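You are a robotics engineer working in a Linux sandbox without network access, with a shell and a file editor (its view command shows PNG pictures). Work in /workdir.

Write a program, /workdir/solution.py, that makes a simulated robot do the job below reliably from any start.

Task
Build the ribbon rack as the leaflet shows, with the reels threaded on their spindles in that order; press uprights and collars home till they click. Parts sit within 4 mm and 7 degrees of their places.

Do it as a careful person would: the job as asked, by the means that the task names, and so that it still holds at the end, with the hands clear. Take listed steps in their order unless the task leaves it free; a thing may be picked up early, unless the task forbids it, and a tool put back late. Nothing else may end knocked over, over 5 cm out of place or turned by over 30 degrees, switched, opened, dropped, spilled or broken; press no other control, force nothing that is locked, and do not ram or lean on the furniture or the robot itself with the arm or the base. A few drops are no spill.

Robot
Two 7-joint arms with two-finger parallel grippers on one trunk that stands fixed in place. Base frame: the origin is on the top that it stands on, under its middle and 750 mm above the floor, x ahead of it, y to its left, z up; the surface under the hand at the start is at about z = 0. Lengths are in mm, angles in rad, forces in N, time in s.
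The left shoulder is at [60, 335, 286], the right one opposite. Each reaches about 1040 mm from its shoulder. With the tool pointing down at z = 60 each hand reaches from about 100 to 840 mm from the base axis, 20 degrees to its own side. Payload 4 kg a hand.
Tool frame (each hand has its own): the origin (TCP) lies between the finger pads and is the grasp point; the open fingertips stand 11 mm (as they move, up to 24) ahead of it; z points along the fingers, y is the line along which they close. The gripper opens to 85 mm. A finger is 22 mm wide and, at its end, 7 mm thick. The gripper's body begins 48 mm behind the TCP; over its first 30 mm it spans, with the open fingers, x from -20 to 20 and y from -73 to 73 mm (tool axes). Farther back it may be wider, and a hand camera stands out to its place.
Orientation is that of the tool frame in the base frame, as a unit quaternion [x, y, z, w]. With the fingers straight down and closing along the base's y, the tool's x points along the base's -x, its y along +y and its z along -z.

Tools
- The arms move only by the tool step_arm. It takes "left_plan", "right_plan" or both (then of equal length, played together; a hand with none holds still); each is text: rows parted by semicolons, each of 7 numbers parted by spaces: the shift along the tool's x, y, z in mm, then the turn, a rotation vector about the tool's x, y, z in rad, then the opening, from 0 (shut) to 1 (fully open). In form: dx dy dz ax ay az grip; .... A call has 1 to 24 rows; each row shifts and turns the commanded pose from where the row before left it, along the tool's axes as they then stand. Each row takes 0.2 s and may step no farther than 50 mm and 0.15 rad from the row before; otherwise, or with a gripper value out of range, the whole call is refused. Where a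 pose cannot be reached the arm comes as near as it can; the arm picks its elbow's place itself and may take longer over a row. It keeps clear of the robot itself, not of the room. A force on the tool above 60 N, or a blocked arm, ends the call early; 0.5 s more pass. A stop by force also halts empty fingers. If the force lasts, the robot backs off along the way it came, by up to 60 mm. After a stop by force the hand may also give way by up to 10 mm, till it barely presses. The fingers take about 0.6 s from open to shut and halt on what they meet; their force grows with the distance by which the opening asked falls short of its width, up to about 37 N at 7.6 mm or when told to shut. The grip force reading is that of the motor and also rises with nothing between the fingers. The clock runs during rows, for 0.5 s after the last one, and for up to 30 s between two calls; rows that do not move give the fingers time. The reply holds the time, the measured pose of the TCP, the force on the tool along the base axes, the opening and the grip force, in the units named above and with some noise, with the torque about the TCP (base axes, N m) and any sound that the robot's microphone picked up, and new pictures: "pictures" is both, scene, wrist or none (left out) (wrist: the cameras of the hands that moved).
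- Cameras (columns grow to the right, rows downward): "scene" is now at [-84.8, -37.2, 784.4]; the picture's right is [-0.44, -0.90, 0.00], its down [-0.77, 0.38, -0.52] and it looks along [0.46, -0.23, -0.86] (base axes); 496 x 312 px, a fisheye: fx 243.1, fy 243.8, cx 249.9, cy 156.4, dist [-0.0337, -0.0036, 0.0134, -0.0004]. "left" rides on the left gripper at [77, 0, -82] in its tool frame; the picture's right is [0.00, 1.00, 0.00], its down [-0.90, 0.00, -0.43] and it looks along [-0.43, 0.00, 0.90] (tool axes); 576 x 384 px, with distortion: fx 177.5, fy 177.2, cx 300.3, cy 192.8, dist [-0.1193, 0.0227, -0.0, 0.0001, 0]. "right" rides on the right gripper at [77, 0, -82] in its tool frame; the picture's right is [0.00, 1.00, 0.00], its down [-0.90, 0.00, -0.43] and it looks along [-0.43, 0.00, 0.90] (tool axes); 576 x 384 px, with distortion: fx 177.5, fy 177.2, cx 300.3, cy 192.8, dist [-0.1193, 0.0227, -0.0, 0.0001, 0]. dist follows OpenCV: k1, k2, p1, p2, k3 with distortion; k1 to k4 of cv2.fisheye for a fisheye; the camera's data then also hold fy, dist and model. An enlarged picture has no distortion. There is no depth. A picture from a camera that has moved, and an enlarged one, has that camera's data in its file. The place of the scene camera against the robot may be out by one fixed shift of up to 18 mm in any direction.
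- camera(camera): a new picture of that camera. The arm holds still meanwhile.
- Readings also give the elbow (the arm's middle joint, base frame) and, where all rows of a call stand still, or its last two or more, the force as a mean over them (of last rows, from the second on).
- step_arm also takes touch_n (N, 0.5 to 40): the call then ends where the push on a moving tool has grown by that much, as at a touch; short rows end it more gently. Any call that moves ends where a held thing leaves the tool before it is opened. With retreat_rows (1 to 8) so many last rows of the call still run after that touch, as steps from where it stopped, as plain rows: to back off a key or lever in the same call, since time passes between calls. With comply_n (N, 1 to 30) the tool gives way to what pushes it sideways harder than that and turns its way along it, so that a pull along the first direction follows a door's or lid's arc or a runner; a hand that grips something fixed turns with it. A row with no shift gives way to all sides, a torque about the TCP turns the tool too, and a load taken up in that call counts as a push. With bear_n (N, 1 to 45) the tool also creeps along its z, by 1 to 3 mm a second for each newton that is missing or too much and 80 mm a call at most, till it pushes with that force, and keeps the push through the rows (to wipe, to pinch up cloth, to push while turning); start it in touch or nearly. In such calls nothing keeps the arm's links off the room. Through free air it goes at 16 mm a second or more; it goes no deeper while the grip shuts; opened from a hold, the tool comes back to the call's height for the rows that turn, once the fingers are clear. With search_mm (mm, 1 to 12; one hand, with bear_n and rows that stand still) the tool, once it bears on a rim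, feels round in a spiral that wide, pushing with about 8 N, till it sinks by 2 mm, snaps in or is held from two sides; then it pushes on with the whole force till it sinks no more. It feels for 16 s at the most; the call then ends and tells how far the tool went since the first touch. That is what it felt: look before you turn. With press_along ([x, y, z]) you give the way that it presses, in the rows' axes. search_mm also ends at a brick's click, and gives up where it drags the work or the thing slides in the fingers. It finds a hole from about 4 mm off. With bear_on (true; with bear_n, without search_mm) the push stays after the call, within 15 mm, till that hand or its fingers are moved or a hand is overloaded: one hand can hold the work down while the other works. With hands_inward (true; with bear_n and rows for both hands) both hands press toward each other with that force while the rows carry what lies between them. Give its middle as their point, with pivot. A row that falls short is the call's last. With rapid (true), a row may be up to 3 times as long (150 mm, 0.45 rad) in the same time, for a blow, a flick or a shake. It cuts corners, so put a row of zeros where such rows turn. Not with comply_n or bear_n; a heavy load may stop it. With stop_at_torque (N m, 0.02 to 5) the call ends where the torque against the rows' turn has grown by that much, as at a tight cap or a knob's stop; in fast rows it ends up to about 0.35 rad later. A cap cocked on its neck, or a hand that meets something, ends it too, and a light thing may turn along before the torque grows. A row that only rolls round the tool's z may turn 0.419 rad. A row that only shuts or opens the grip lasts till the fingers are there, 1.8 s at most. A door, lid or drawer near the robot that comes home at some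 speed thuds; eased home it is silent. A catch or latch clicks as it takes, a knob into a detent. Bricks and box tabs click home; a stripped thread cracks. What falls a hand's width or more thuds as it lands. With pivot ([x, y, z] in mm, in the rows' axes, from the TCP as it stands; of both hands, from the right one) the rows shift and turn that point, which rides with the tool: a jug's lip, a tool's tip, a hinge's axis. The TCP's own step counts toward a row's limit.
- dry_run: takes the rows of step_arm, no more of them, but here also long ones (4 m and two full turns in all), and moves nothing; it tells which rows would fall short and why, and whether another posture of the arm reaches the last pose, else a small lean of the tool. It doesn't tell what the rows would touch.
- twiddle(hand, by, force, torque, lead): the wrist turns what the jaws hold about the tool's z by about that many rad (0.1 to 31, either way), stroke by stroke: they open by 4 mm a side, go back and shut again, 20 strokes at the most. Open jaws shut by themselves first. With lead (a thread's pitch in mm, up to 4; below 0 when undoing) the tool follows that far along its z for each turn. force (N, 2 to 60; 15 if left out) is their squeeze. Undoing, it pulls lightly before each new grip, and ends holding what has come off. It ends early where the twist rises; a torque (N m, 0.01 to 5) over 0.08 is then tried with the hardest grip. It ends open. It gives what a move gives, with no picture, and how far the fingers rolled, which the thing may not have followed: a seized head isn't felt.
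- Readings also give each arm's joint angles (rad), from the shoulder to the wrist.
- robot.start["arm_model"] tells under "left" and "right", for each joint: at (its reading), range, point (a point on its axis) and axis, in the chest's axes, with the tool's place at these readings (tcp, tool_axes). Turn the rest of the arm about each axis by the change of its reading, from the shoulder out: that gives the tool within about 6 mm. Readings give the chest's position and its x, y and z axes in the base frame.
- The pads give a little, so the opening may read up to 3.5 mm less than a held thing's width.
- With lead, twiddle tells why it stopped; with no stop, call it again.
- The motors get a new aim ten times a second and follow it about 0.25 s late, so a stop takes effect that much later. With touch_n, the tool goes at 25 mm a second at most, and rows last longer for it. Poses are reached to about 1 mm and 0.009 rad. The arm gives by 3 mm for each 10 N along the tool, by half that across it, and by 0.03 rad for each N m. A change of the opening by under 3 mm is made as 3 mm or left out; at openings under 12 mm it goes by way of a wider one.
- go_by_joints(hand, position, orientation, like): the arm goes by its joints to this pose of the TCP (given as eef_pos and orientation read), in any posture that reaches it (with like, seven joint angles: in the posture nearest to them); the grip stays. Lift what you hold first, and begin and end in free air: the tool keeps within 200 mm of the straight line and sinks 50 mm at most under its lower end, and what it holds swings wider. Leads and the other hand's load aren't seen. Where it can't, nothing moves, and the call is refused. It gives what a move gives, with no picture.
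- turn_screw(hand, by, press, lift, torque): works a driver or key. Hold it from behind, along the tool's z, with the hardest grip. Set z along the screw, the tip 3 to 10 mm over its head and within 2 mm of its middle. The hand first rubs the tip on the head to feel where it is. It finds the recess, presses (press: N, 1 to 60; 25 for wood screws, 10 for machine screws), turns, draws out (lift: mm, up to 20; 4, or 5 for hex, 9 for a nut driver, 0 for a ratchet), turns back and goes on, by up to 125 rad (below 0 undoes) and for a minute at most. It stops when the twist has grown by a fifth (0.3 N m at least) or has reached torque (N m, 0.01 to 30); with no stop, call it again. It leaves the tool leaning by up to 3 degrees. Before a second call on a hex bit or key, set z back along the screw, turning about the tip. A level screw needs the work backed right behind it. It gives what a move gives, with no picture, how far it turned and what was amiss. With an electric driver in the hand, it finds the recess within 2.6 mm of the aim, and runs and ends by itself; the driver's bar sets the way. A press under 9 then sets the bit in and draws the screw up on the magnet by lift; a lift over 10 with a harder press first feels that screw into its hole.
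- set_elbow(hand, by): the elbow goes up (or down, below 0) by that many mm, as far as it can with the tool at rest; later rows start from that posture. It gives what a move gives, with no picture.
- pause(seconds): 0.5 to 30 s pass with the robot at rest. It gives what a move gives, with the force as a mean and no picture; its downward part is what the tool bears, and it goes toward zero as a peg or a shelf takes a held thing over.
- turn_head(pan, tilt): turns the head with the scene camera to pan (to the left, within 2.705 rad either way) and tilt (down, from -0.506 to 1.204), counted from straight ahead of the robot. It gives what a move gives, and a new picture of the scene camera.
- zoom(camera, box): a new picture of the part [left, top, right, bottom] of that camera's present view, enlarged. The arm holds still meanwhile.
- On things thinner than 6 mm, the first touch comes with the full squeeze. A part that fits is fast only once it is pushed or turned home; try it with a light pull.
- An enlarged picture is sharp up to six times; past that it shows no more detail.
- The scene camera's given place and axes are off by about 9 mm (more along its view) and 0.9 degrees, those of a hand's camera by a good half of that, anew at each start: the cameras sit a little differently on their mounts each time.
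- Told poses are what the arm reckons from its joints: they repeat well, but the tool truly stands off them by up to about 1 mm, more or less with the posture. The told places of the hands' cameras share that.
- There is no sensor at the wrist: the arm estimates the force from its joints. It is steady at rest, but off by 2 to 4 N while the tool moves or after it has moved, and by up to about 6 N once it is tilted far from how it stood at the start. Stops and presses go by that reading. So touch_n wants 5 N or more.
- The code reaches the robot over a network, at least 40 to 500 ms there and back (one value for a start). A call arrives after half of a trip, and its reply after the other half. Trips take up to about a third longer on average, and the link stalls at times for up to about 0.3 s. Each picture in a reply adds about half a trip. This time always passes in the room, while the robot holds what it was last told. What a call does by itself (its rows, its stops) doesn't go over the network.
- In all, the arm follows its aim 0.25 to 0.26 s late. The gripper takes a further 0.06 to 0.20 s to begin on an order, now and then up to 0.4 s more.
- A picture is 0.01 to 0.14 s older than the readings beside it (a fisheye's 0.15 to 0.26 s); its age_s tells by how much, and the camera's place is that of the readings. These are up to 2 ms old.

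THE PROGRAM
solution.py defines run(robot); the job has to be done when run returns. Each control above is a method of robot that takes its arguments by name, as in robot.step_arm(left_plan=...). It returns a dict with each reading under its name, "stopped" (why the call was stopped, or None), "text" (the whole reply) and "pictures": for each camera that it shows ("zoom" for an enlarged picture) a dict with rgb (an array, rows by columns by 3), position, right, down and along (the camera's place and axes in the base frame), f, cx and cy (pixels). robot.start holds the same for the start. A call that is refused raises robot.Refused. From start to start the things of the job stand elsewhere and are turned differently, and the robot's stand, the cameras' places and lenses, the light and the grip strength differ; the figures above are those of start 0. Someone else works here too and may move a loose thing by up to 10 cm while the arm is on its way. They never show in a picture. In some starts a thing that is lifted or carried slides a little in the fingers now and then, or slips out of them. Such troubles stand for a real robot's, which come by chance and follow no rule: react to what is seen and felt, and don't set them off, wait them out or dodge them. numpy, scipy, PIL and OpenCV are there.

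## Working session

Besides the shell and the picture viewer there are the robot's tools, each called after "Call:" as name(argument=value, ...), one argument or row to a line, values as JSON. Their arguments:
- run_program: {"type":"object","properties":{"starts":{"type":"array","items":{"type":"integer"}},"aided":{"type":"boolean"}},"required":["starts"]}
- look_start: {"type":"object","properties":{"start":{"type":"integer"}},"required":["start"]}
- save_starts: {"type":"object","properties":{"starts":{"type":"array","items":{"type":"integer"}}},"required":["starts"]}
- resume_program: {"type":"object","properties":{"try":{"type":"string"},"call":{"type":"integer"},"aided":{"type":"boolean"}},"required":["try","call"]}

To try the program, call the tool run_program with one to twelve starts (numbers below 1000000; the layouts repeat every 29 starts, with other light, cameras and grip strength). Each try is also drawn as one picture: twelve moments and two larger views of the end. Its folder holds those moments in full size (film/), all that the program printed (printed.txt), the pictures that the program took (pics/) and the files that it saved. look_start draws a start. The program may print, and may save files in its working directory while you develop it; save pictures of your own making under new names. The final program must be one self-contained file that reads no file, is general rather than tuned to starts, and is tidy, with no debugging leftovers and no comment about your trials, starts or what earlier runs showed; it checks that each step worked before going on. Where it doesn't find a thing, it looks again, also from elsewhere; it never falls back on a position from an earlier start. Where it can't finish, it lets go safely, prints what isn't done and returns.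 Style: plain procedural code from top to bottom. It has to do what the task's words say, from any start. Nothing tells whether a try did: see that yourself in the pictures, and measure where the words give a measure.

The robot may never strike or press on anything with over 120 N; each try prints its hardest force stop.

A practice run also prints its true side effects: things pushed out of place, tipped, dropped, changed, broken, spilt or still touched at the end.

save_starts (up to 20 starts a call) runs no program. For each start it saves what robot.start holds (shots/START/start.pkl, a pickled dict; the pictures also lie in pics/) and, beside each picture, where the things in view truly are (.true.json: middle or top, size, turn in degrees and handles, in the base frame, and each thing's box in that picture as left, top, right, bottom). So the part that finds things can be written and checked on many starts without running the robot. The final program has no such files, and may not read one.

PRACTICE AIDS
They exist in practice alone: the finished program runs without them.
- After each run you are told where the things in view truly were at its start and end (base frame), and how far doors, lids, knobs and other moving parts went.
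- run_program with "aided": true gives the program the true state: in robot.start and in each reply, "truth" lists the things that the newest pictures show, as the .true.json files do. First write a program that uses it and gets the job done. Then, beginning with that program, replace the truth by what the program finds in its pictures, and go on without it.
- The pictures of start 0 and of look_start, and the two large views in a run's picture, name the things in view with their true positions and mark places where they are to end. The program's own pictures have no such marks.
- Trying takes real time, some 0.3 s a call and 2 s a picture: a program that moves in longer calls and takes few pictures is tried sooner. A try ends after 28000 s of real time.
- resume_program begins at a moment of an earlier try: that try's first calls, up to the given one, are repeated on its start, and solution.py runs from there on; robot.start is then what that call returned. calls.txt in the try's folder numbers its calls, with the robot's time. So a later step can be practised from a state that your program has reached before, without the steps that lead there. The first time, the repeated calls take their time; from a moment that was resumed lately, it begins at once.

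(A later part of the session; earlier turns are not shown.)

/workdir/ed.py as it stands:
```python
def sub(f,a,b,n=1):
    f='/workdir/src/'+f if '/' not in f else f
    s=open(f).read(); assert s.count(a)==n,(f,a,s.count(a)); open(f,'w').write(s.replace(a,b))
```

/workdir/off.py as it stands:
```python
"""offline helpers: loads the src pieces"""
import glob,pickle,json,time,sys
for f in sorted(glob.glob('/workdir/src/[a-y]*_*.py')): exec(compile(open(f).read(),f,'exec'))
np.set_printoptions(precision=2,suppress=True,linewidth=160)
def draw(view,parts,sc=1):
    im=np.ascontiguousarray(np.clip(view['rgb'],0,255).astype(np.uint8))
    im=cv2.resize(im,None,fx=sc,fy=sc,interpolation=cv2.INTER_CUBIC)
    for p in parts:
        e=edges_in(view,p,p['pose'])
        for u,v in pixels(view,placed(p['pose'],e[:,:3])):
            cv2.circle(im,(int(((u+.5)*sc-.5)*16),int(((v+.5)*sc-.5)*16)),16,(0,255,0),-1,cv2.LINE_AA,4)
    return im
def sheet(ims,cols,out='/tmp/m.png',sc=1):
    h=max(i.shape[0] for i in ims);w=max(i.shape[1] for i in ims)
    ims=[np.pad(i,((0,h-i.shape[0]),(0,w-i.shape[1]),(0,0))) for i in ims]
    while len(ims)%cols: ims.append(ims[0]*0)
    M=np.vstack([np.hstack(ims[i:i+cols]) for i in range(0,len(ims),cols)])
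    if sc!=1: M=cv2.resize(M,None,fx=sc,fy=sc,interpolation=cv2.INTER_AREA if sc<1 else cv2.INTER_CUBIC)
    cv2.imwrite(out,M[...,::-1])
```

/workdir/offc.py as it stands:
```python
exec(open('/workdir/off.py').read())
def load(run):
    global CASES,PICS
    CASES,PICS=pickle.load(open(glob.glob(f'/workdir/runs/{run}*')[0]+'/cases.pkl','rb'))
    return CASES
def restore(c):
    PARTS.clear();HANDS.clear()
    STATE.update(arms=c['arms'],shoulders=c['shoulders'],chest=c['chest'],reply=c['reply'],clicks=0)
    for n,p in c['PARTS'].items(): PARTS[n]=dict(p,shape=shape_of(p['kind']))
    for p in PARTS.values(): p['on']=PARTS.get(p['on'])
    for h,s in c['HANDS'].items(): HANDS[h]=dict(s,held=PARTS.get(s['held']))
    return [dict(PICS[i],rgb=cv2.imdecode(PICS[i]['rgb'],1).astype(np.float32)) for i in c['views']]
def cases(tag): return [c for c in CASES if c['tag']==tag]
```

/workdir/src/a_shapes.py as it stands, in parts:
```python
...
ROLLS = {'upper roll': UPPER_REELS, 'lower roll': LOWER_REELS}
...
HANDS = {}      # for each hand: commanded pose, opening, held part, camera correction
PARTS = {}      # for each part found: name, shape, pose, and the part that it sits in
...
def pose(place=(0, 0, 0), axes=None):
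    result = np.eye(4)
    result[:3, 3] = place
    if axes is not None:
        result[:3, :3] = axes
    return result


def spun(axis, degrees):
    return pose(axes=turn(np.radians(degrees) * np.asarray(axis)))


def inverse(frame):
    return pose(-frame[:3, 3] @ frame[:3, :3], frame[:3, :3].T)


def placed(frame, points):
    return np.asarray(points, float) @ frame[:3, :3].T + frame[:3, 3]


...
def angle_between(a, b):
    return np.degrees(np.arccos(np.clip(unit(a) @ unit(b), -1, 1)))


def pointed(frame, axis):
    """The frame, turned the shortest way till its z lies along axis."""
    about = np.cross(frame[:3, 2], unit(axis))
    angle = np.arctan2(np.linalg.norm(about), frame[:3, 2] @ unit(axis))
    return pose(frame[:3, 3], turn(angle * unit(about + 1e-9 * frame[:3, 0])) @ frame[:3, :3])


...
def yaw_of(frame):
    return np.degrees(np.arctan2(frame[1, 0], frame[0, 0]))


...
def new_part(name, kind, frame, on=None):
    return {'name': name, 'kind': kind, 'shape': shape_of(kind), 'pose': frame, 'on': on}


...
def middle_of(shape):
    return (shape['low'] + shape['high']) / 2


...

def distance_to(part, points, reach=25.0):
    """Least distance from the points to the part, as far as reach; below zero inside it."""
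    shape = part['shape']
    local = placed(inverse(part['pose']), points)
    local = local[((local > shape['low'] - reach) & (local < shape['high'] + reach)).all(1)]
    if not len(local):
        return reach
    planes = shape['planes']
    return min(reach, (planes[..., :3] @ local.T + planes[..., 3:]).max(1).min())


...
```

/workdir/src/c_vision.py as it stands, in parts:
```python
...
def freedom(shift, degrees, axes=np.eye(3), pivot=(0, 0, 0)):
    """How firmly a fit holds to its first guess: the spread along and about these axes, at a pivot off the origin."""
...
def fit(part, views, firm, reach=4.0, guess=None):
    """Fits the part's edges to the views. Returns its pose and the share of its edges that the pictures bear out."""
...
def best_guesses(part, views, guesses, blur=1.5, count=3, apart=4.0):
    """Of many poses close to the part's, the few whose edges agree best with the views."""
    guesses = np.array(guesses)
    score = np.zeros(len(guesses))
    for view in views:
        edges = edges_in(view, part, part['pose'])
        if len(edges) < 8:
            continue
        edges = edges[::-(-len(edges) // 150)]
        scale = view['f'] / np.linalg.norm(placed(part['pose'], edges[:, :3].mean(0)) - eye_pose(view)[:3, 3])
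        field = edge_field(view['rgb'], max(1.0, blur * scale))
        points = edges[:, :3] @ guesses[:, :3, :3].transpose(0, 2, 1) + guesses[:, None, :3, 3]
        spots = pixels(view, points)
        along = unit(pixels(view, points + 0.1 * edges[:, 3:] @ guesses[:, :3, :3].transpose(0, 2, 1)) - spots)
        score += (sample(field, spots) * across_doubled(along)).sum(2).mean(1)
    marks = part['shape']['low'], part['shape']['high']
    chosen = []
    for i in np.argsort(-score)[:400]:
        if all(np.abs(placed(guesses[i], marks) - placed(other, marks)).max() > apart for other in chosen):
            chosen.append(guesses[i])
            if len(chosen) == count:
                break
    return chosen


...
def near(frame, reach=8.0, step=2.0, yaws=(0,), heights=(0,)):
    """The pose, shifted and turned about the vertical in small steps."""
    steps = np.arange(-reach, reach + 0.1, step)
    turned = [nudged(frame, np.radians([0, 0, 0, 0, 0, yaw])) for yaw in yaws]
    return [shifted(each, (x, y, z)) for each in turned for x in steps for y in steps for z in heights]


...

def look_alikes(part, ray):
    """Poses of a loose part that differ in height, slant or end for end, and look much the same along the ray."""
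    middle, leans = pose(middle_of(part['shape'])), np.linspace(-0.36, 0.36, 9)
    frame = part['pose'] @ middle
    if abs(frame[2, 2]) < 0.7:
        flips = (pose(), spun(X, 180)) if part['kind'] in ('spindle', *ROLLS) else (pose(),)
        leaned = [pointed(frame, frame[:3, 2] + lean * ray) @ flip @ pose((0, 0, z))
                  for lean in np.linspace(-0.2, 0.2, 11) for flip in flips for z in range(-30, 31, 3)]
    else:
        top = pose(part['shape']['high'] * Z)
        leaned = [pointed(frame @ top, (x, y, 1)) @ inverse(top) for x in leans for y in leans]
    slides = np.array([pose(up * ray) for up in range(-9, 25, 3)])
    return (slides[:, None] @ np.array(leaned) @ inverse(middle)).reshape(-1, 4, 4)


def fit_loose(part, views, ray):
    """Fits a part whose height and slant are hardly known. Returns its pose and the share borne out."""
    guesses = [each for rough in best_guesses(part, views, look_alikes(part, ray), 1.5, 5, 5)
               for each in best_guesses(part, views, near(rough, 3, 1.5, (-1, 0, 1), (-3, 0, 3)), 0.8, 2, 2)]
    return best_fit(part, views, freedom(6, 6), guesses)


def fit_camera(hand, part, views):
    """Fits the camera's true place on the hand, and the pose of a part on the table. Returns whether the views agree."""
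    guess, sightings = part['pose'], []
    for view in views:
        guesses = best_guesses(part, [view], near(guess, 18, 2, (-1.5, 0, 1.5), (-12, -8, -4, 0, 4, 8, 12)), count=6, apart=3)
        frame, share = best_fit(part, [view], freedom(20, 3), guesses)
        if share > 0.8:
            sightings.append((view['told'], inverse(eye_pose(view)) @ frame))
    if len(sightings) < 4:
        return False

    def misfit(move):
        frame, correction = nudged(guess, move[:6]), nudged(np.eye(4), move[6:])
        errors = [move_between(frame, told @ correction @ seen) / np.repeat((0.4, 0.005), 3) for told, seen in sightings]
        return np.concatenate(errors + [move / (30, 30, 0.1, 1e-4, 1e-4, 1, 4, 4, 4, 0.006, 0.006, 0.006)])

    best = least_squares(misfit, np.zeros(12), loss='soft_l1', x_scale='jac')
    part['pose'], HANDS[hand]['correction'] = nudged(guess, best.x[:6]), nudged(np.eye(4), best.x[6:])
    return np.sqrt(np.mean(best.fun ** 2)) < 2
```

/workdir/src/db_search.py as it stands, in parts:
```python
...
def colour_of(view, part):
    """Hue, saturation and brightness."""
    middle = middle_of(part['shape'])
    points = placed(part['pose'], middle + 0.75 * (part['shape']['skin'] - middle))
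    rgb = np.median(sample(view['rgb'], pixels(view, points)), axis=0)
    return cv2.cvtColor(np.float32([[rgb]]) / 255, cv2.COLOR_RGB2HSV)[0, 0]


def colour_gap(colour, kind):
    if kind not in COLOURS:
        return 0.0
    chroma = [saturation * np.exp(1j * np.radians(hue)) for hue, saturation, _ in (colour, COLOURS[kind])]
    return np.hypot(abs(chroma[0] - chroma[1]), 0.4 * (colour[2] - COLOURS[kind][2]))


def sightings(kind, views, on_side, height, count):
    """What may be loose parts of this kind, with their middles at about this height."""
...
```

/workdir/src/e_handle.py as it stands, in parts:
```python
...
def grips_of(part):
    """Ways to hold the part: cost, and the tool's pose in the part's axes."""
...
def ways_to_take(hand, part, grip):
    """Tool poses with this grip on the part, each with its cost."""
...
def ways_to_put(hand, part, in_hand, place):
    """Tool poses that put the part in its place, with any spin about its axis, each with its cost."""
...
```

Call:
run_program(
  starts=[3,4,6,11,12,18],
)

```text
start 3: the program ran to its end; ended at 443 s after 259 calls; force stops 0; side effects: none; picture: runs/018_start3/film.png
truly, at the start (base frame, mm): ribbon rack base middle [583.0, -65.0, 12.0], turned 176.0 degrees; reel spindle middle [471.0, -283.0, 84.0], turned 95.0 degrees; narrow ribbon reel middle [454.0, 210.0, 18.0], turned 90.0 degrees; narrow ribbon reel middle [705.0, 287.0, 10.0], turned 17.0 degrees; narrow ribbon reel middle [540.0, 124.0, 18.0], turned 90.0 degrees; narrow ribbon reel middle [454.0, 296.0, 18.0], turned 90.0 degrees; narrow ribbon reel middle [626.0, 210.0, 18.0], turned 90.0 degrees; reel spindle middle [466.0, -223.0, 84.0], turned 95.0 degrees; wide ribbon reel middle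 [345.0, 203.0, 13.0], turned 132.0 degrees; wide ribbon reel middle [540.0, 296.0, 21.0], turned 90.0 degrees; wide ribbon reel middle [628.0, 80.0, 19.0], turned -40.0 degrees; wide ribbon reel middle [540.0, 210.0, 21.0], turned 90.0 degrees; guide bar middle [686.0, -295.0, 12.0], turned -65.0 degrees; rack upright middle [485.0, -412.0, 69.0], turned 95.0 degrees; rack upright middle [480.0, -352.0, 69.0], turned 95.0 degrees; spindle collar middle [688.0, -347.0, 10.0], turned -71.0 degrees
truly, at the end (base frame, mm): ribbon rack base middle [584.0, -66.0, 12.0], turned 176.0 degrees; reel spindle middle [471.0, -283.0, 84.0], turned 95.0 degrees; narrow ribbon reel middle [472.0, -284.0, 40.0], turned 109.0 degrees; narrow ribbon reel middle [705.0, 287.0, 10.0], turned 17.0 degrees; narrow ribbon reel middle [540.0, 124.0, 18.0], turned 90.0 degrees; narrow ribbon reel middle [454.0, 296.0, 18.0], turned 90.0 degrees; narrow ribbon reel middle [626.0, 210.0, 18.0], turned 90.0 degrees; reel spindle middle [466.0, -223.0, 84.0], turned 95.0 degrees; wide ribbon reel middle [345.0, 203.0, 13.0], turned 132.0 degrees; wide ribbon reel middle [540.0, 296.0, 21.0], turned 90.0 degrees; wide ribbon reel middle [628.0, 80.0, 19.0], turned -40.0 degrees; wide ribbon reel middle [540.0, 210.0, 21.0], turned 90.0 degrees; guide bar middle [686.0, -295.0, 12.0], turned -65.0 degrees; rack upright middle [650.0, -71.0, 72.0], turned 176.0 degrees; rack upright middle [518.0, -61.0, 72.0], turned 176.0 degrees; spindle collar middle [688.0, -347.0, 10.0], turned -71.0 degrees
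Looking again: there is no way to get the orange to its place.
Looking again: there is no way to get the orange to its place.
Looking again: there is no way to get the orange to its place.
Looking again: there is no way to get the orange to its place.
Looking again: there is no way to get the orange to its place.
Looking again: there is no way to get the orange to its place.
Stopped, because the orange could not be put in its place. Not done: upper roll, lower roll, bar.
cpu 39

start 4: the program ran to its end; ended at 534 s after 291 calls; force stops 0; side effects: none; picture: runs/018_start4/film.png
truly, at the start (base frame, mm): ribbon rack base middle [507.0, -52.0, 12.0], turned 81.0 degrees; reel spindle middle [407.0, -461.0, 11.0], turned 80.0 degrees; narrow ribbon reel middle [454.0, 210.0, 18.0], turned 90.0 degrees; narrow ribbon reel middle [648.0, 315.0, 18.0], turned -64.0 degrees; narrow ribbon reel middle [552.0, 171.0, 18.0], turned -77.0 degrees; narrow ribbon reel middle [454.0, 296.0, 18.0], turned 90.0 degrees; narrow ribbon reel middle [664.0, 187.0, 18.0], turned 11.0 degrees; reel spindle middle [480.0, -215.0, 84.0], turned 90.0 degrees; wide ribbon reel middle [394.0, 126.0, 17.0], turned -16.0 degrees; wide ribbon reel middle [540.0, 296.0, 21.0], turned 90.0 degrees; wide ribbon reel middle [668.0, 25.0, 13.0], turned -136.0 degrees; wide ribbon reel middle [381.0, 267.0, 13.0], turned 2.0 degrees; guide bar middle [606.0, -334.0, 19.0], turned 110.0 degrees; rack upright middle [483.0, -405.0, 69.0], turned 90.0 degrees; rack upright middle [483.0, -345.0, 69.0], turned 90.0 degrees; spindle collar middle [570.0, -280.0, 13.0], turned 90.0 degrees
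truly, at the end (base frame, mm): ribbon rack base middle [506.0, -52.0, 12.0], turned 81.0 degrees; reel spindle middle [481.0, -274.0, 84.0], turned 165.0 degrees; narrow ribbon reel middle [481.0, -273.0, 40.0], turned 90.0 degrees; narrow ribbon reel middle [648.0, 315.0, 18.0], turned -64.0 degrees; narrow ribbon reel middle [552.0, 171.0, 18.0], turned -77.0 degrees; narrow ribbon reel middle [454.0, 296.0, 18.0], turned 90.0 degrees; narrow ribbon reel middle [664.0, 187.0, 18.0], turned 11.0 degrees; reel spindle middle [480.0, -215.0, 84.0], turned 90.0 degrees; wide ribbon reel middle [394.0, 126.0, 17.0], turned -16.0 degrees; wide ribbon reel middle [540.0, 296.0, 21.0], turned 90.0 degrees; wide ribbon reel middle [668.0, 25.0, 13.0], turned -136.0 degrees; wide ribbon reel middle [381.0, 267.0, 13.0], turned 2.0 degrees; guide bar middle [615.0, -330.0, 16.0], turned 110.0 degrees; rack upright middle [496.0, -117.0, 72.0], turned 81.0 degrees; rack upright middle [516.0, 13.0, 72.0], turned 81.0 degrees; spindle collar middle [569.0, -280.0, 13.0], turned 90.0 degrees
Looking again: there is no way to get the orange to its place.
Looking again: there is no way to get the orange to its place.
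Looking again: there is no way to get the orange to its place.
Looking again: there is no way to get the orange to its place.
Looking again: there is no way to get the orange to its place.
Looking again: there is no way to get the orange to its place.
Stopped, because the orange could not be put in its place. Not done: upper roll, lower roll, bar.
cpu 50

start 6: the program ran to its end; ended at 1324 s after 653 calls; force stops 0; side effects: none; picture: runs/018_start6/film.png
truly, at the start (base frame, mm): ribbon rack base middle [504.0, -143.0, 12.0], turned 9.0 degrees; reel spindle middle [694.0, -426.0, 15.0], turned 20.0 degrees; narrow ribbon reel middle [427.0, 119.0, 18.0], turned -77.0 degrees; narrow ribbon reel middle [664.0, 215.0, 18.0], turned -145.0 degrees; narrow ribbon reel middle [540.0, 24.0, 18.0], turned 90.0 degrees; narrow ribbon reel middle [454.0, 196.0, 18.0], turned 90.0 degrees; narrow ribbon reel middle [661.0, 106.0, 18.0], turned -75.0 degrees; reel spindle middle [480.0, -315.0, 84.0], turned 90.0 degrees; wide ribbon reel middle [430.0, 14.0, 21.0], turned -129.0 degrees; wide ribbon reel middle [540.0, 196.0, 21.0], turned 90.0 degrees; wide ribbon reel middle [705.0, -96.0, 13.0], turned -43.0 degrees; wide ribbon reel middle [540.0, 110.0, 21.0], turned 90.0 degrees; guide bar middle [650.0, -410.0, 24.0], turned 90.0 degrees; rack upright middle [483.0, -505.0, 69.0], turned 90.0 degrees; rack upright middle [483.0, -445.0, 69.0], turned 90.0 degrees; spindle collar middle [609.0, -422.0, 13.0], turned -117.0 degrees
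truly, at the end (base frame, mm): ribbon rack base middle [505.0, -143.0, 12.0], turned 9.0 degrees; reel spindle middle [482.0, -360.0, 81.0], turned 160.0 degrees; narrow ribbon reel middle [475.0, -386.0, 48.0], turned -49.0 degrees; narrow ribbon reel middle [478.0, -374.0, 63.0], turned -124.0 degrees; narrow ribbon reel middle [481.0, -362.0, 79.0], turned -58.0 degrees; narrow ribbon reel middle [485.0, -350.0, 95.0], turned 139.0 degrees; narrow ribbon reel middle [487.0, -337.0, 111.0], turned -52.0 degrees; reel spindle middle [477.0, -308.0, 85.0], turned 90.0 degrees; wide ribbon reel middle [430.0, 14.0, 21.0], turned -129.0 degrees; wide ribbon reel middle [540.0, 196.0, 21.0], turned 90.0 degrees; wide ribbon reel middle [705.0, -96.0, 13.0], turned -43.0 degrees; wide ribbon reel middle [540.0, 110.0, 21.0], turned 90.0 degrees; guide bar middle [648.0, -410.0, 24.0], turned 89.0 degrees; rack upright middle [439.0, -153.0, 72.0], turned 9.0 degrees; rack upright middle [570.0, -133.0, 72.0], turned 8.0 degrees; spindle collar middle [607.0, -422.0, 13.0], turned -118.0 degrees
Looking again: there is no way to get the spindle 1 to its place.
Looking again: there is no way to get the red to its place.
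Looking again: there is no way to get the red to its place.
Looking again: there is no way to get the red to its place.
Looking again: there is no way to get the red to its place.
Looking again: there is no way to get the yellow to its place.
Looking again: there is no way to get the blue to its place.
Looking again: there is no way to get the blue to its place.
Looking again: there is no way to get the collar 1 to its place.
Looking again: the upper roll lies badly in the fingers.
Looking again: the upper roll is not where it was.
Looking again: the upper roll is not where it was.
Looking again: the upper roll is not where it was.
Looking again: the upper roll is not where it was.
Looking again: the upper roll is not where it was.
Stopped, because the upper roll could not be put in its place. Not done: upper roll, lower roll, bar.
cpu 112

start 11: the program ran to its end; ended at 537 s after 283 calls; force stops 0; side effects: none; picture: runs/018_start11/film.png
truly, at the start (base frame, mm): ribbon rack base middle [380.0, -51.0, 12.0], turned 143.0 degrees; reel spindle middle [601.0, -400.0, 14.0], turned -141.0 degrees; narrow ribbon reel middle [173.0, 116.0, 18.0], turned 135.0 degrees; narrow ribbon reel middle [338.0, 312.0, 10.0], turned 48.0 degrees; narrow ribbon reel middle [294.0, 116.0, 18.0], turned 135.0 degrees; narrow ribbon reel middle [112.0, 177.0, 18.0], turned 135.0 degrees; narrow ribbon reel middle [294.0, 238.0, 18.0], turned 135.0 degrees; reel spindle middle [491.0, -166.0, 84.0], turned 135.0 degrees; wide ribbon reel middle [202.0, -18.0, 13.0], turned -42.0 degrees; wide ribbon reel middle [173.0, 238.0, 21.0], turned 135.0 degrees; wide ribbon reel middle [502.0, 77.0, 13.0], turned 101.0 degrees; wide ribbon reel middle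 [233.0, 177.0, 21.0], turned 135.0 degrees; guide bar middle [679.0, -113.0, 24.0], turned 135.0 degrees; rack upright middle [628.0, -298.0, 69.0], turned 135.0 degrees; rack upright middle [585.0, -256.0, 69.0], turned 135.0 degrees; spindle collar middle [755.0, -204.0, 13.0], turned 167.0 degrees
truly, at the end (base frame, mm): ribbon rack base middle [380.0, -51.0, 12.0], turned 143.0 degrees; reel spindle middle [534.0, -209.0, 84.0], turned -165.0 degrees; narrow ribbon reel middle [535.0, -210.0, 40.0], turned 74.0 degrees; narrow ribbon reel middle [338.0, 312.0, 10.0], turned 48.0 degrees; narrow ribbon reel middle [294.0, 116.0, 18.0], turned 135.0 degrees; narrow ribbon reel middle [112.0, 177.0, 18.0], turned 135.0 degrees; narrow ribbon reel middle [294.0, 238.0, 18.0], turned 135.0 degrees; reel spindle middle [491.0, -166.0, 84.0], turned 135.0 degrees; wide ribbon reel middle [202.0, -18.0, 13.0], turned -42.0 degrees; wide ribbon reel middle [173.0, 238.0, 21.0], turned 135.0 degrees; wide ribbon reel middle [502.0, 77.0, 13.0], turned 101.0 degrees; wide ribbon reel middle [233.0, 177.0, 21.0], turned 135.0 degrees; guide bar middle [679.0, -113.0, 24.0], turned 135.0 degrees; rack upright middle [432.0, -91.0, 72.0], turned 143.0 degrees; rack upright middle [327.0, -11.0, 72.0], turned 143.0 degrees; spindle collar middle [755.0, -204.0, 13.0], turned 167.0 degrees
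Looking again: the right hand was stopped: out of reach.
Looking again: there is no way to get the orange to its place.
Looking again: there is no way to get the orange to its place.
Looking again: there is no way to get the orange to its place.
Looking again: there is no way to get the orange to its place.
Looking again: there is no way to get the orange to its place.
Looking again: there is no way to get the orange to its place.
Stopped, because the orange could not be put in its place. Not done: upper roll, lower roll, bar.
cpu 66

start 12: the program ran to its end; ended at 368 s after 198 calls; force stops 0; side effects: none; picture: runs/018_start12/film.png
truly, at the start (base frame, mm): ribbon rack base middle [458.0, -66.0, 12.0], turned 93.0 degrees; reel spindle middle [695.0, -340.0, 15.0], turned 116.0 degrees; narrow ribbon reel middle [454.0, 210.0, 18.0], turned 90.0 degrees; narrow ribbon reel middle [626.0, 296.0, 18.0], turned 90.0 degrees; narrow ribbon reel middle [540.0, 124.0, 18.0], turned 90.0 degrees; narrow ribbon reel middle [420.0, 292.0, 18.0], turned -178.0 degrees; narrow ribbon reel middle [676.0, 218.0, 16.0], turned 82.0 degrees; reel spindle middle [480.0, -215.0, 84.0], turned 90.0 degrees; wide ribbon reel middle [454.0, 124.0, 21.0], turned 90.0 degrees; wide ribbon reel middle [540.0, 296.0, 21.0], turned 90.0 degrees; wide ribbon reel middle [635.0, 14.0, 13.0], turned 99.0 degrees; wide ribbon reel middle [540.0, 210.0, 21.0], turned 90.0 degrees; guide bar middle [580.0, -407.0, 19.0], turned 143.0 degrees; rack upright middle [483.0, -405.0, 69.0], turned 90.0 degrees; rack upright middle [483.0, -345.0, 69.0], turned 90.0 degrees; spindle collar middle [596.0, -302.0, 13.0], turned -120.0 degrees
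truly, at the end (base frame, mm): ribbon rack base middle [458.0, -66.0, 12.0], turned 93.0 degrees; reel spindle middle [695.0, -340.0, 15.0], turned 116.0 degrees; narrow ribbon reel middle [454.0, 210.0, 18.0], turned 90.0 degrees; narrow ribbon reel middle [626.0, 296.0, 18.0], turned 90.0 degrees; narrow ribbon reel middle [540.0, 124.0, 18.0], turned 90.0 degrees; narrow ribbon reel middle [420.0, 292.0, 18.0], turned -178.0 degrees; narrow ribbon reel middle [676.0, 218.0, 16.0], turned 82.0 degrees; reel spindle middle [480.0, -215.0, 84.0], turned 90.0 degrees; wide ribbon reel middle [454.0, 124.0, 21.0], turned 90.0 degrees; wide ribbon reel middle [540.0, 296.0, 21.0], turned 90.0 degrees; wide ribbon reel middle [635.0, 14.0, 13.0], turned 99.0 degrees; wide ribbon reel middle [540.0, 210.0, 21.0], turned 90.0 degrees; guide bar middle [581.0, -407.0, 19.0], turned 143.0 degrees; rack upright middle [483.0, -405.0, 69.0], turned 90.0 degrees; rack upright middle [481.0, -294.0, 68.0], turned 90.0 degrees; spindle collar middle [596.0, -302.0, 13.0], turned -120.0 degrees
Looking again: the upright 1 slipped out.
Looking again: there is no way to get the upright 1 to its place.
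Looking again: there is no way to get the upright 1 to its place.
Looking again: there is no way to get the upright 1 to its place.
Looking again: there is no way to get the upright 1 to its place.
Looking again: there is no way to get the upright 1 to its place.
Stopped, because the upright 1 could not be put in its place. Not done: uprights, upper roll, lower roll, bar.
cpu 62

start 18: the program ran to its end; ended at 667 s after 324 calls; force stops 0; side effects: none; picture: runs/018_start18/film.png
truly, at the start (base frame, mm): ribbon rack base middle [581.0, -54.0, 12.0], turned -175.0 degrees; reel spindle middle [609.0, -331.0, 19.0], turned 148.0 degrees; narrow ribbon reel middle [454.0, 210.0, 18.0], turned 90.0 degrees; narrow ribbon reel middle [626.0, 296.0, 18.0], turned 90.0 degrees; narrow ribbon reel middle [540.0, 124.0, 18.0], turned 90.0 degrees; narrow ribbon reel middle [405.0, 290.0, 16.0], turned 56.0 degrees; narrow ribbon reel middle [711.0, 271.0, 10.0], turned -42.0 degrees; reel spindle middle [505.0, -220.0, 30.0], turned 24.0 degrees; wide ribbon reel middle [390.0, 114.0, 17.0], turned -130.0 degrees; wide ribbon reel middle [497.0, 286.0, 21.0], turned 152.0 degrees; wide ribbon reel middle [661.0, 103.0, 21.0], turned -178.0 degrees; wide ribbon reel middle [540.0, 210.0, 21.0], turned 90.0 degrees; guide bar middle [689.0, -354.0, 12.0], turned 117.0 degrees; rack upright middle [483.0, -405.0, 69.0], turned 90.0 degrees; rack upright middle [483.0, -345.0, 69.0], turned 90.0 degrees; spindle collar middle [570.0, -280.0, 13.0], turned 90.0 degrees
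truly, at the end (base frame, mm): ribbon rack base middle [583.0, -54.0, 12.0], turned -174.0 degrees; reel spindle middle [609.0, -331.0, 19.0], turned 148.0 degrees; narrow ribbon reel middle [480.0, -274.0, 40.0], turned -147.0 degrees; narrow ribbon reel middle [481.0, -275.0, 60.0], turned 89.0 degrees; narrow ribbon reel middle [480.0, -277.0, 142.0], turned 89.0 degrees; narrow ribbon reel middle [405.0, 290.0, 16.0], turned 56.0 degrees; narrow ribbon reel middle [711.0, 271.0, 10.0], turned -42.0 degrees; reel spindle middle [481.0, -275.0, 84.0], turned 15.0 degrees; wide ribbon reel middle [390.0, 114.0, 17.0], turned -130.0 degrees; wide ribbon reel middle [497.0, 286.0, 21.0], turned 152.0 degrees; wide ribbon reel middle [661.0, 103.0, 21.0], turned -178.0 degrees; wide ribbon reel middle [540.0, 210.0, 21.0], turned 90.0 degrees; guide bar middle [689.0, -354.0, 12.0], turned 117.0 degrees; rack upright middle [648.0, -48.0, 72.0], turned -174.0 degrees; rack upright middle [517.0, -61.0, 72.0], turned -174.0 degrees; spindle collar middle [570.0, -280.0, 13.0], turned 90.0 degrees
Looking again: the yellow does not sit right.
Looking again: the yellow is not to be seen.
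Looking again: the yellow is not to be seen.
Looking again: the yellow is not to be seen.
Looking again: the yellow is not to be seen.
Looking again: the yellow is not to be seen.
Stopped, because the yellow could not be put in its place. Not done: upper roll, lower roll, bar.
cpu 59
```

```bash
cd /workdir; cat > t11.py <<'EOF'
exec(open('/workdir/offc.py').read())
for run,name in (('018_start3','orange'),('018_start4','orange'),('018_start11','orange'),('018_start6','red'),('018_start6','spindle 1'),('018_start6','yellow'),('018_start6','blue'),('018_start6','collar 1')):
    load(run);c=[c for c in cases('grip') if c['name']==name][0];restore(c)
    part=PARTS[name];place=dict(c['place'],on=PARTS[c['place']['on']])
    print(run,name,part['pose'][:3,3],part['pose'][:3,2])
    for h in HANDS:
        print('  ',h,[(len(ways_to_take(h,part,g)),len(ways_to_put(h,part,inverse(g),place))) for _,g in grips_of(part)][:12])
EOF
python3 t11.py; grep -h "stock" runs/018_start*/log.txt | awk 'NR==1 || 1' | grep -E "^\[[4-9][0-9] " | cut -c1-900 | sed 's/\.0//g'
```

```text
018_start3 orange [702.83 288.43  10.7 ] [-0.   -0.01  1.  ]
   left [(11, 0), (14, 0)]
   right [(0, 11), (0, 0)]
018_start4 orange [648.28 315.    18.52] [-0.02  0.    1.  ]
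   left [(21, 0), (24, 0)]
   right [(0, 5), (0, 0)]
018_start11 orange [337.97 310.47  10.13] [0.   0.01 1.  ]
   left [(24, 0), (24, 0)]
   right [(12, 0), (24, 0)]
018_start6 red [426.12 119.12  16.67] [ 0.06 -0.03  1.  ]
   left [(2, 0), (0, 0)]
   right [(2, 11), (0, 0)]
018_start6 spindle 1 [ 666.63 -359.03   27.12] [ 0.38 -0.91 -0.15]
   left [(0, 2), (0, 2), (0, 2), (0, 2), (0, 3), (0, 3), (0, 3), (0, 3), (0, 2), (0, 2), (0, 3), (0, 3)]
   right [(0, 16), (0, 16), (0, 5), (0, 15), (0, 16), (0, 16), (0, 15), (0, 15), (0, 16), (0, 17), (0, 15), (0, 15)]
018_start6 yellow [541.53  24.02  15.3 ] [-0.03  0.01  1.  ]
   left [(0, 0), (0, 0)]
   right [(0, 11), (0, 0)]
018_start6 blue [662.26 106.71  15.26] [-0.02  0.    1.  ]
   left [(0, 3), (0, 0)]
   right [(0, 12), (0, 18)]
018_start6 collar 1 [ 610.25 -421.07    5.09] [-0.04 -0.01  1.  ]
   left [(0, 0)]
   right [(0, 24)]
[81 t166.5] stock 17 LOST [] {'upright 1': ([585, -256, 69], 0), 'upright 2': ([627, -299, 69], 0), 'spindle 2': ([492, -166, 84], 1), 'orange': ([338, 311, 10], 0), 'teal': ([234, 176, 23], 5), 'blue': ([294, 237, 19], 1), 'red': ([172, 116, 19], 2), 'purple': ([203, -18, 13], 2), 'yellow': ([294, 116, 19], 3), 'pink': ([173, 237, 21], 1), 'green': ([112, 177, 18], 0), 'white': ([502, 76, 14], 3), 'spindle 1': ([601, -400, 13], 91), 'bar': ([679, -110, 8], 79), 'collar 1': ([756, -204, 10], 1), 'collar 2': ([555, -103, 14], 4)}
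[75 t146.6] stock 17 LOST [] {'upright 1': ([483, -345, 70], 0), 'upright 2': ([483, -405, 69], 0), 'spindle 2': ([480, -216, 84], 0), 'red': ([453, 209, 18], 0), 'pink': ([539, 295, 21], 0), 'orange': ([625, 295, 19], 1), 'yellow': ([539, 123, 20], 4), 'purple': ([452, 124, 24], 8), 'white': ([633, 13, 13], 2), 'teal': ([540, 210, 24], 7), 'blue': ([675, 217, 16], 13), 'green': ([419, 291, 18], 0), 'spindle 1': ([695, -340, 15], 99), 'bar': ([580, -407, 18], 82), 'collar 1': ([596, -302, 13], 3), 'collar 2': ([570, -214, 13], 3)}
[82 t178.7] stock 20 LOST [] {'upright 1': ([484, -345, 69], 0), 'upright 2': ([484, -405, 69], 0), 'blue': ([710, 271, 10], 0), 'red': ([452, 212, 18], 1), 'green': ([405, 293, 16], 15), 'orange': ([626, 297, 19], 2), 'pink': ([496, 288, 21], 2), 'teal': ([539, 212, 24], 7), 'purple': ([391, 116, 18], 12), 'yellow': ([537, 126, 19], 3), 'white': ([658, 103, 22], 2), 'spindle 1': ([608, -330, 22], 93), 'spindle 2': ([505, -220, 29], 91), 'bar': ([689, -354, 10], 87), 'collar 1': ([570, -215, 13], 5), 'collar 2': ([570, -280, 13], 3)}
[80 t155.7] stock 15 LOST ['collar 2'] {'upright 1': ([480, -353, 69], 0), 'spindle 1': ([471, -283, 83], 0), 'upright 2': ([486, -412, 69], 0), 'spindle 2': ([466, -223, 83], 0), 'orange': ([703, 288, 11], 0), 'pink': ([539, 298, 24], 8), 'red': ([452, 211, 18], 2), 'green': ([453, 297, 18], 1), 'teal': ([540, 211, 24], 7), 'blue': ([625, 211, 19], 2), 'purple': ([345, 203, 13], 2), 'yellow': ([539, 125, 20], 5), 'white': ([626, 80, 19], 17), 'bar': ([686, -295, 12], 86), 'collar 1': ([556, -216, 13], 4)}
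[81 t168] stock 17 LOST [] {'upright 1': ([483, -345, 69], 0), 'upright 2': ([483, -405, 69], 0), 'spindle 2': ([480, -214, 83], 0), 'red': ([454, 209, 18], 2), 'teal': ([382, 266, 13], 1), 'orange': ([648, 315, 19], 1), 'green': ([454, 295, 19], 1), 'purple': ([394, 125, 18], 13), 'pink': ([540, 296, 24], 9), 'blue': ([664, 187, 19], 2), 'yellow': ([552, 170, 20], 6), 'white': ([667, 25, 13], 2), 'spindle 1': ([407, -461, 12], 95), 'bar': ([606, -334, 20], 88), 'collar 1': ([571, -279, 13], 5), 'collar 2': ([570, -215, 13], 4)}
[86 t204.8] stock 16 LOST [] {'upright 1': ([483, -445, 69], 0), 'upright 2': ([483, -505, 69], 0), 'spindle 2': ([480, -315, 83], 1), 'pink': ([540, 197, 25], 9), 'red': ([427, 118, 21], 6), 'orange': ([664, 216, 19], 1), 'white': ([705, -98, 13], 1), 'teal': ([542, 110, 24], 7), 'yellow': ([541, 24, 20], 5), 'blue': ([662, 107, 19], 2), 'green': ([454, 195, 18], 1), 'purple': ([432, 13, 23], 5), 'spindle 1': ([695, -427, 16], 99), 'bar': ([653, -408, 8], 79), 'collar 1': ([609, -422, 13], 3), 'collar 2': ([571, -315, 12], 3)}
```

```bash
cd /workdir; for r in 3 4 6 11 12 18; do echo == $r; grep -E "close|colour" runs/018_start$r/log.txt | grep -v step_arm | awk '{n=$1; gsub(/\[/,"",n); if(n+0<90) print}' | awk '/fit/{printf "%s:%s ",$4,($8=="bar"?$9:$10)} /colour/{ $1="";$2="";$3=""; printf "%s ",$0} /\] close/{$1="";$2="";print}' | sed 's/  */ /g'; done; cat > sh2.py <<'EOF'
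import sys,pickle,cv2,numpy as np,glob
# sh2.py cols scale run:idx,idx ...
cols=int(sys.argv[1]);sc=float(sys.argv[2]);ims=[]
for a in sys.argv[3:]:
    r,idx=a.split(':');S=pickle.load(open(glob.glob(f'runs/{r}')[0]+'/sheet.pkl','rb'))
    ims+=[cv2.resize(cv2.imdecode(S[int(i)],1),(int(576*sc),int(384*sc)),interpolation=cv2.INTER_AREA if sc<1 else cv2.INTER_CUBIC) for i in idx.split(',')]
while len(ims)%cols: ims.append(ims[0]*0)
cv2.imwrite('/tmp/m.png',np.vstack([np.hstack(ims[i:i+cols]) for i in range(0,len(ims),cols)]))
EOF
```

```text
== 3
7:0.88 [41. 71.7 52.3] 8:0.84 [41. 71.7 44.6] close bar True 2
9:0.96 [48.7 4.1 32.2] 10:0.95 [43.3 5.5 29. ] close collar 1 True 2
11:0.63 [30.2 5.3 20.7] 12:0.55 [54.5 7.5 19.6] close collar 2 False 2
13:0.51 [42.3 20.5 72.5] 14:0.35 [43.4 25.7 52.4] close collar 2 False 2
== 4
9:0.91 [37.3 39.4 73.1] 10:0.93 [36.7 41.4 49. ] close spindle 1 True 2
11:0.83 [40.4 69.4 52.4] 12:0.79 [41.4 71.3 45.3] close bar True 2
13:0.90 [50.8 4.1 28.8] 14:0.94 [68.2 3.6 30.1] close collar 1 True 2
15:0.97 [58.2 2.4 29.2] 16:0.95 [74.2 3.5 29.1] close collar 2 True 2
== 6
8:0.91 [32.7 45. 66.7] 9:0.73 [30.4 48.4 48.3] close spindle 1 True 2
10:0.68 [33.9 67. 38.4] 11:0.65 [35.8 75.8 42.1] close bar True 2
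12:0.94 [21.1 13.8 27. ] 13:0.96 [19.9 12.6 28. ] close collar 1 True 2
14:0.96 [21.2 13.3 28.3] 15:0.95 [25.6 15.7 23.3] close collar 2 True 2
== 11
9:0.96 [34.2 42.9 79.1] 10:0.92 [31.1 41.2 50.6] close spindle 1 True 2
11:0.67 [36.7 65.8 40.4] 12:0.77 [37.5 73.5 47.4] close bar True 2
13:0.96 [28.3 6.8 24.7] close collar 1 True 1
14:0.93 [27.4 10.5 27.2] 15:0.95 [21.9 6.2 34.4] close collar 2 True 2
== 12
9:0.90 [33. 36.4 85.7] 10:0.94 [32.2 40. 59.9] close spindle 1 True 2
11:0.88 [37.2 71.2 55.4] 12:0.77 [38. 73. 45.] close bar True 2
13:0.97 [357.7 5.6 35.4] 14:0.94 [ 4.7 5.6 32.9] close collar 1 True 2
15:0.96 [348.9 4.8 35.4] 16:0.96 [355.6 5. 32.7] close collar 2 True 2
== 18
11:0.85 [35.8 45.2 85.2] 12:0.82 [36.3 46.2 60.7] close spindle 1 True 2
13:0.91 [36. 43.8 64.9] 14:0.89 [35.5 48.3 59.1] close spindle 2 True 2
15:0.88 [40.2 72.6 56.1] 16:0.76 [39.4 75. 48.1] close bar True 2
17:0.94 [38.6 13.9 30.7] 18:0.90 [39.7 15.2 32. ] close collar 1 True 2
19:0.97 [38.7 15.3 30.4] 20:0.89 [40.4 15. 32.8] close collar 2 True 2
```

```bash
cd /workdir; python3 sh2.py 3 0.9 018_start6:10,11,8 018_start11:11,12 018_start3:11,12,7 018_start12:12
```

```text
(no output)
```

View /tmp/m.png

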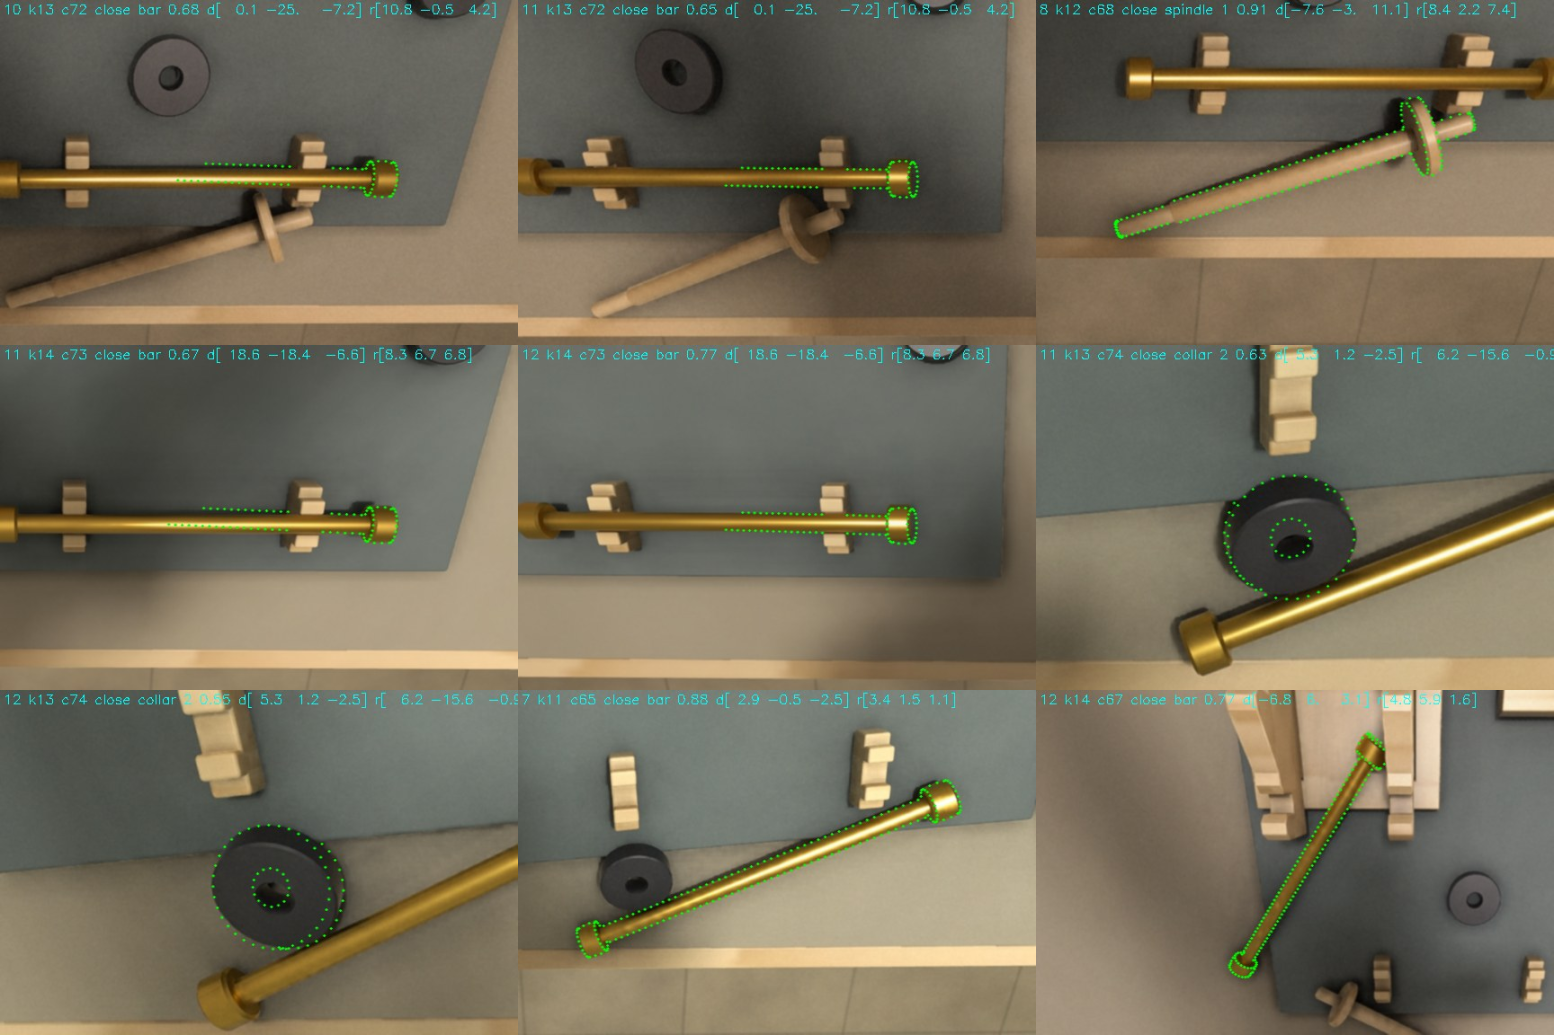

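```bash
cd /workdir; python3 - <<'EOF'
exec(open('/workdir/ed.py').read())
s=open('src/c_vision.py').read()
a=s.index('def look_alikes');b=s.index('def fit_camera')
s=s[:a]+'''def look_alikes(part, ray):
    """Poses of a loose part that differ in height, slant or end for end, and look much the same along the ray."""
    middle, leans = pose(middle_of(part['shape'])), np.linspace(-0.6, 0.6, 11)
    frame = part['pose'] @ middle
    if abs(frame[2, 2]) < 0.7:
        flips = (pose(), spun(X, 180)) if part['kind'] in ('spindle', *ROLLS) else (pose(),)
        leaned = [pointed(frame, frame[:3, 2] + lean * ray) @ flip @ pose((0, 0, z))
                  for lean in np.linspace(-0.2, 0.2, 11) for flip in flips for z in range(-39, 40, 3)]
    else:
        top = pose(part['shape']['high'] * Z)
        leaned = [pointed(frame @ top, (x, y, 1)) @ inverse(pivot) for x in leans for y in leans for pivot in (top, pose())]
    slides = np.array([pose(up * ray) for up in range(-9, 25, 3)])
    return (slides[:, None] @ np.array(leaned) @ inverse(middle)).reshape(-1, 4, 4)


def above_ground(part, frames):
    """At which of these poses the part's core lies clear of the table and of the large things."""
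    shape = part['shape']
    core = middle_of(shape) + np.linspace(-0.4, 0.4, 9)[:, None] * (shape['high'] - shape['low']) * Z
    points = (core @ frames[:, :3, :3].transpose(0, 2, 1) + frames[:, None, :3, 3]).reshape(-1, 3)
    clear = points[:, 2] > -1
    for other in PARTS.values():
        if other['kind'] in ('tray', 'mat', 'base', 'rack'):
            clear &= distances_to(other, points) > -1
    return clear.reshape(len(frames), -1).all(1)


def fit_loose(part, views, ray):
    """Fits a part whose height and slant are hardly known. Returns its pose and the share borne out."""
    guesses, fits = look_alikes(part, ray), [(part['pose'], 0.0)]
    for rough in best_guesses(part, views, guesses[above_ground(part, guesses)], 1.5, 8, 4):
        for guess in best_guesses(part, views, near(rough, 3, 1.5, (-1, 0, 1), (-3, 0, 3)), 0.8, 1):
            fits.append(fit(part, views, freedom(6, 6), 3.0, guess))
    return max(fits, key=lambda found: found[1] * above_ground(part, found[0][None])[0])


'''+s[b:]
s=s.replace('''    guesses = np.array(guesses)
''','''    guesses = np.reshape(guesses, (-1, 4, 4))
''')
open('src/c_vision.py','w').write(s)
sub('a_shapes.py','''def distance_to(part, points, reach=25.0):
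    """Least distance from the points to the part, as far as reach; below zero inside it."""
    shape = part['shape']
    local = placed(inverse(part['pose']), points)
    local = local[((local > shape['low'] - reach) & (local < shape['high'] + reach)).all(1)]
    if not len(local):
        return reach
    planes = shape['planes']
    return min(reach, (planes[..., :3] @ local.T + planes[..., 3:]).max(1).min())
''','''def distances_to(part, points, reach=5.0):
    """The distance from each point to the part, as far as reach; below zero inside it."""
    shape, planes = part['shape'], part['shape']['planes']
    local = placed(inverse(part['pose']), points)
    close = ((local > shape['low'] - reach) & (local < shape['high'] + reach)).all(1)
    distances = np.full(len(local), float(reach))
    distances[close] = (planes[..., :3] @ local[close].T + planes[..., 3:]).max(1).min(0)
    return distances


def distance_to(part, points, reach=25.0):
    return distances_to(part, points, reach).min(initial=reach)
''')
EOF
cat > t12.py <<'EOF'
exec(open('/workdir/offc.py').read())
for run in sys.argv[1:]:
    load(run);print(run)
    for c in cases('close'):
        if c['calls']>95: continue
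        V=restore(c);p=new_part(c['name'],c['kind'],c['before']);t=time.time()
        p['pose'],s=fit_loose(p,V,c['ray'])
        print('  ',c['name'],placed(p['pose'],middle_of(p['shape'])).round(),round(angle_between(p['pose'][:3,2],Z)),round(s,2),[round(fit(p,[v],freedom(2,.5),2.)[1]-colour_gap(colour_of(v,p),p['kind']),2) for v in V],round(time.time()-t,1))
EOF
(python3 t12.py 018_start3 018_start6 018_start11 > /tmp/a.txt & python3 t12.py 018_start4 018_start12 018_start18 > /tmp/b.txt; wait; cat /tmp/a.txt /tmp/b.txt | sed 's/np.float64//g; s/[()]//g')
```

```text
018_start3
   bar [ 686. -295.   13.] 86 0.81 [0.84, 0.79] 0.8
   collar 1 [ 556. -216.   13.] 4 0.95 [0.89, 0.91] 0.6
   collar 2 [ 688. -347.    9.] 18 0.89 [0.85, 0.82] 0.5
   collar 2 [ 304. -531.   38.] 35 0.43 [0.22, 0.21] 0.5
018_start6
   spindle 1 [ 695. -427.   16.] 99 0.79 [0.86, 0.65] 0.7
   bar [ 651. -402.   18.] 83 0.52 [0.41, 0.45] 0.6
   collar 1 [ 609. -422.   13.] 3 0.93 [0.88, 0.92] 0.5
   collar 2 [ 571. -315.   12.] 2 0.92 [0.92, 0.89] 0.5
018_start11
   spindle 1 [ 601. -400.   13.] 91 0.83 [0.95, 0.81] 0.8
   bar [ 675. -107.    9.] 89 0.38 [0.39, 0.24] 0.6
   collar 1 [ 755. -204.   13.] 3 0.95 [0.91] 0.3
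   collar 2 [ 555. -103.   14.] 4 0.92 [0.9, 0.91] 0.5
018_start4
   spindle 1 [ 407. -461.   12.] 95 0.89 [0.87, 0.81] 0.9
   bar [ 606. -334.   19.] 87 0.78 [0.82, 0.73] 0.6
   collar 1 [ 571. -279.   13.] 5 0.91 [0.85, 0.88] 0.5
   collar 2 [ 570. -215.   13.] 3 0.95 [0.87, 0.87] 0.5
018_start12
   spindle 1 [ 695. -340.   15.] 99 0.9 [0.83, 0.86] 0.9
   bar [ 580. -407.   18.] 82 0.83 [0.84, 0.69] 0.7
   collar 1 [ 596. -302.   13.] 3 0.95 [0.9, 0.9] 0.5
   collar 2 [ 570. -214.   13.] 4 0.97 [0.88, 0.89] 0.6
018_start18
   spindle 1 [ 608. -330.   22.] 93 0.74 [0.8, 0.74] 0.9
   spindle 2 [ 506. -220.   29.] 91 0.83 [0.85, 0.79] 0.8
   bar [ 689. -354.   10.] 87 0.78 [0.85, 0.68] 0.6
   collar 1 [ 570. -215.   13.] 5 0.84 [0.93, 0.87] 0.5
   collar 2 [ 570. -280.   13.] 2 0.8 [0.92, 0.89] 0.5
```

```bash
cd /workdir; cat > t10.py <<'EOF'
exec(open('/workdir/offc.py').read())
for run in sys.argv[1:]:
    load(run);V=restore(cases('round')[0]);restore(cases('close')[1]);print(run)
    for f in sightings('bar',V,True,15,6): print(round(f['share'],2),f['colour'],f['rough'][:3,3],round(yaw_of(f['rough']@spun(Y,-90))),f['part']['pose'][:3,3],round(yaw_of(f['part']['pose']@spun(Y,-90))))
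EOF
python3 t10.py 018_start6 018_start11
```

```text
018_start6
0.74 [33.61  0.6   0.44] [ 652.98 -383.     15.  ] 87 [ 646.37 -414.41   29.39] 89
0.56 [32.21  0.65  0.35] [ 650.21 -430.36   15.  ] 96 [ 647.99 -433.04   23.57] 100
0.66 [41.69  0.17  0.2 ] [ 473.81 -531.5    15.  ] 0 [ 479.22 -530.37   19.64] 0
0.64 [31.94  0.33  0.37] [520.43 -26.06  15.  ] 0 [535.79 -23.87  10.97] 6
0.4 [42.26  0.21  0.32] [ 473.43 -281.86   15.  ] 174 [ 474.31 -275.13   25.97] 169
0.81 [36.94  0.33  0.64] [519.12 434.17  15.  ] 0 [512.87 417.77  38.25] -1
018_start11
0.55 [38.32  0.6   0.37] [ 696.65 -130.68   15.  ] 129 [ 688.53 -121.34   13.38] 131
0.49 [35.84  0.31  0.44] [313.9   68.03  15.  ] 45 [290.15  55.05   4.03] 46
0.63 [47.62  0.56  0.31] [660.65 -91.68  15.  ] 129 [ 676.46 -121.47   31.  ] 131
0.45 [44.68  0.17  0.43] [ 461.  -144.8   15. ] 45 [ 464.77 -144.68    8.54] 42
0.74 [60.11  0.11  0.26] [ 643.18 -323.39   15.  ] 45 [ 643.1  -316.76   38.63] 44
0.36 [34.42  0.17  0.69] [ 366.4  -242.47   15.  ] 126 [ 364.09 -243.58   11.82] 129
```

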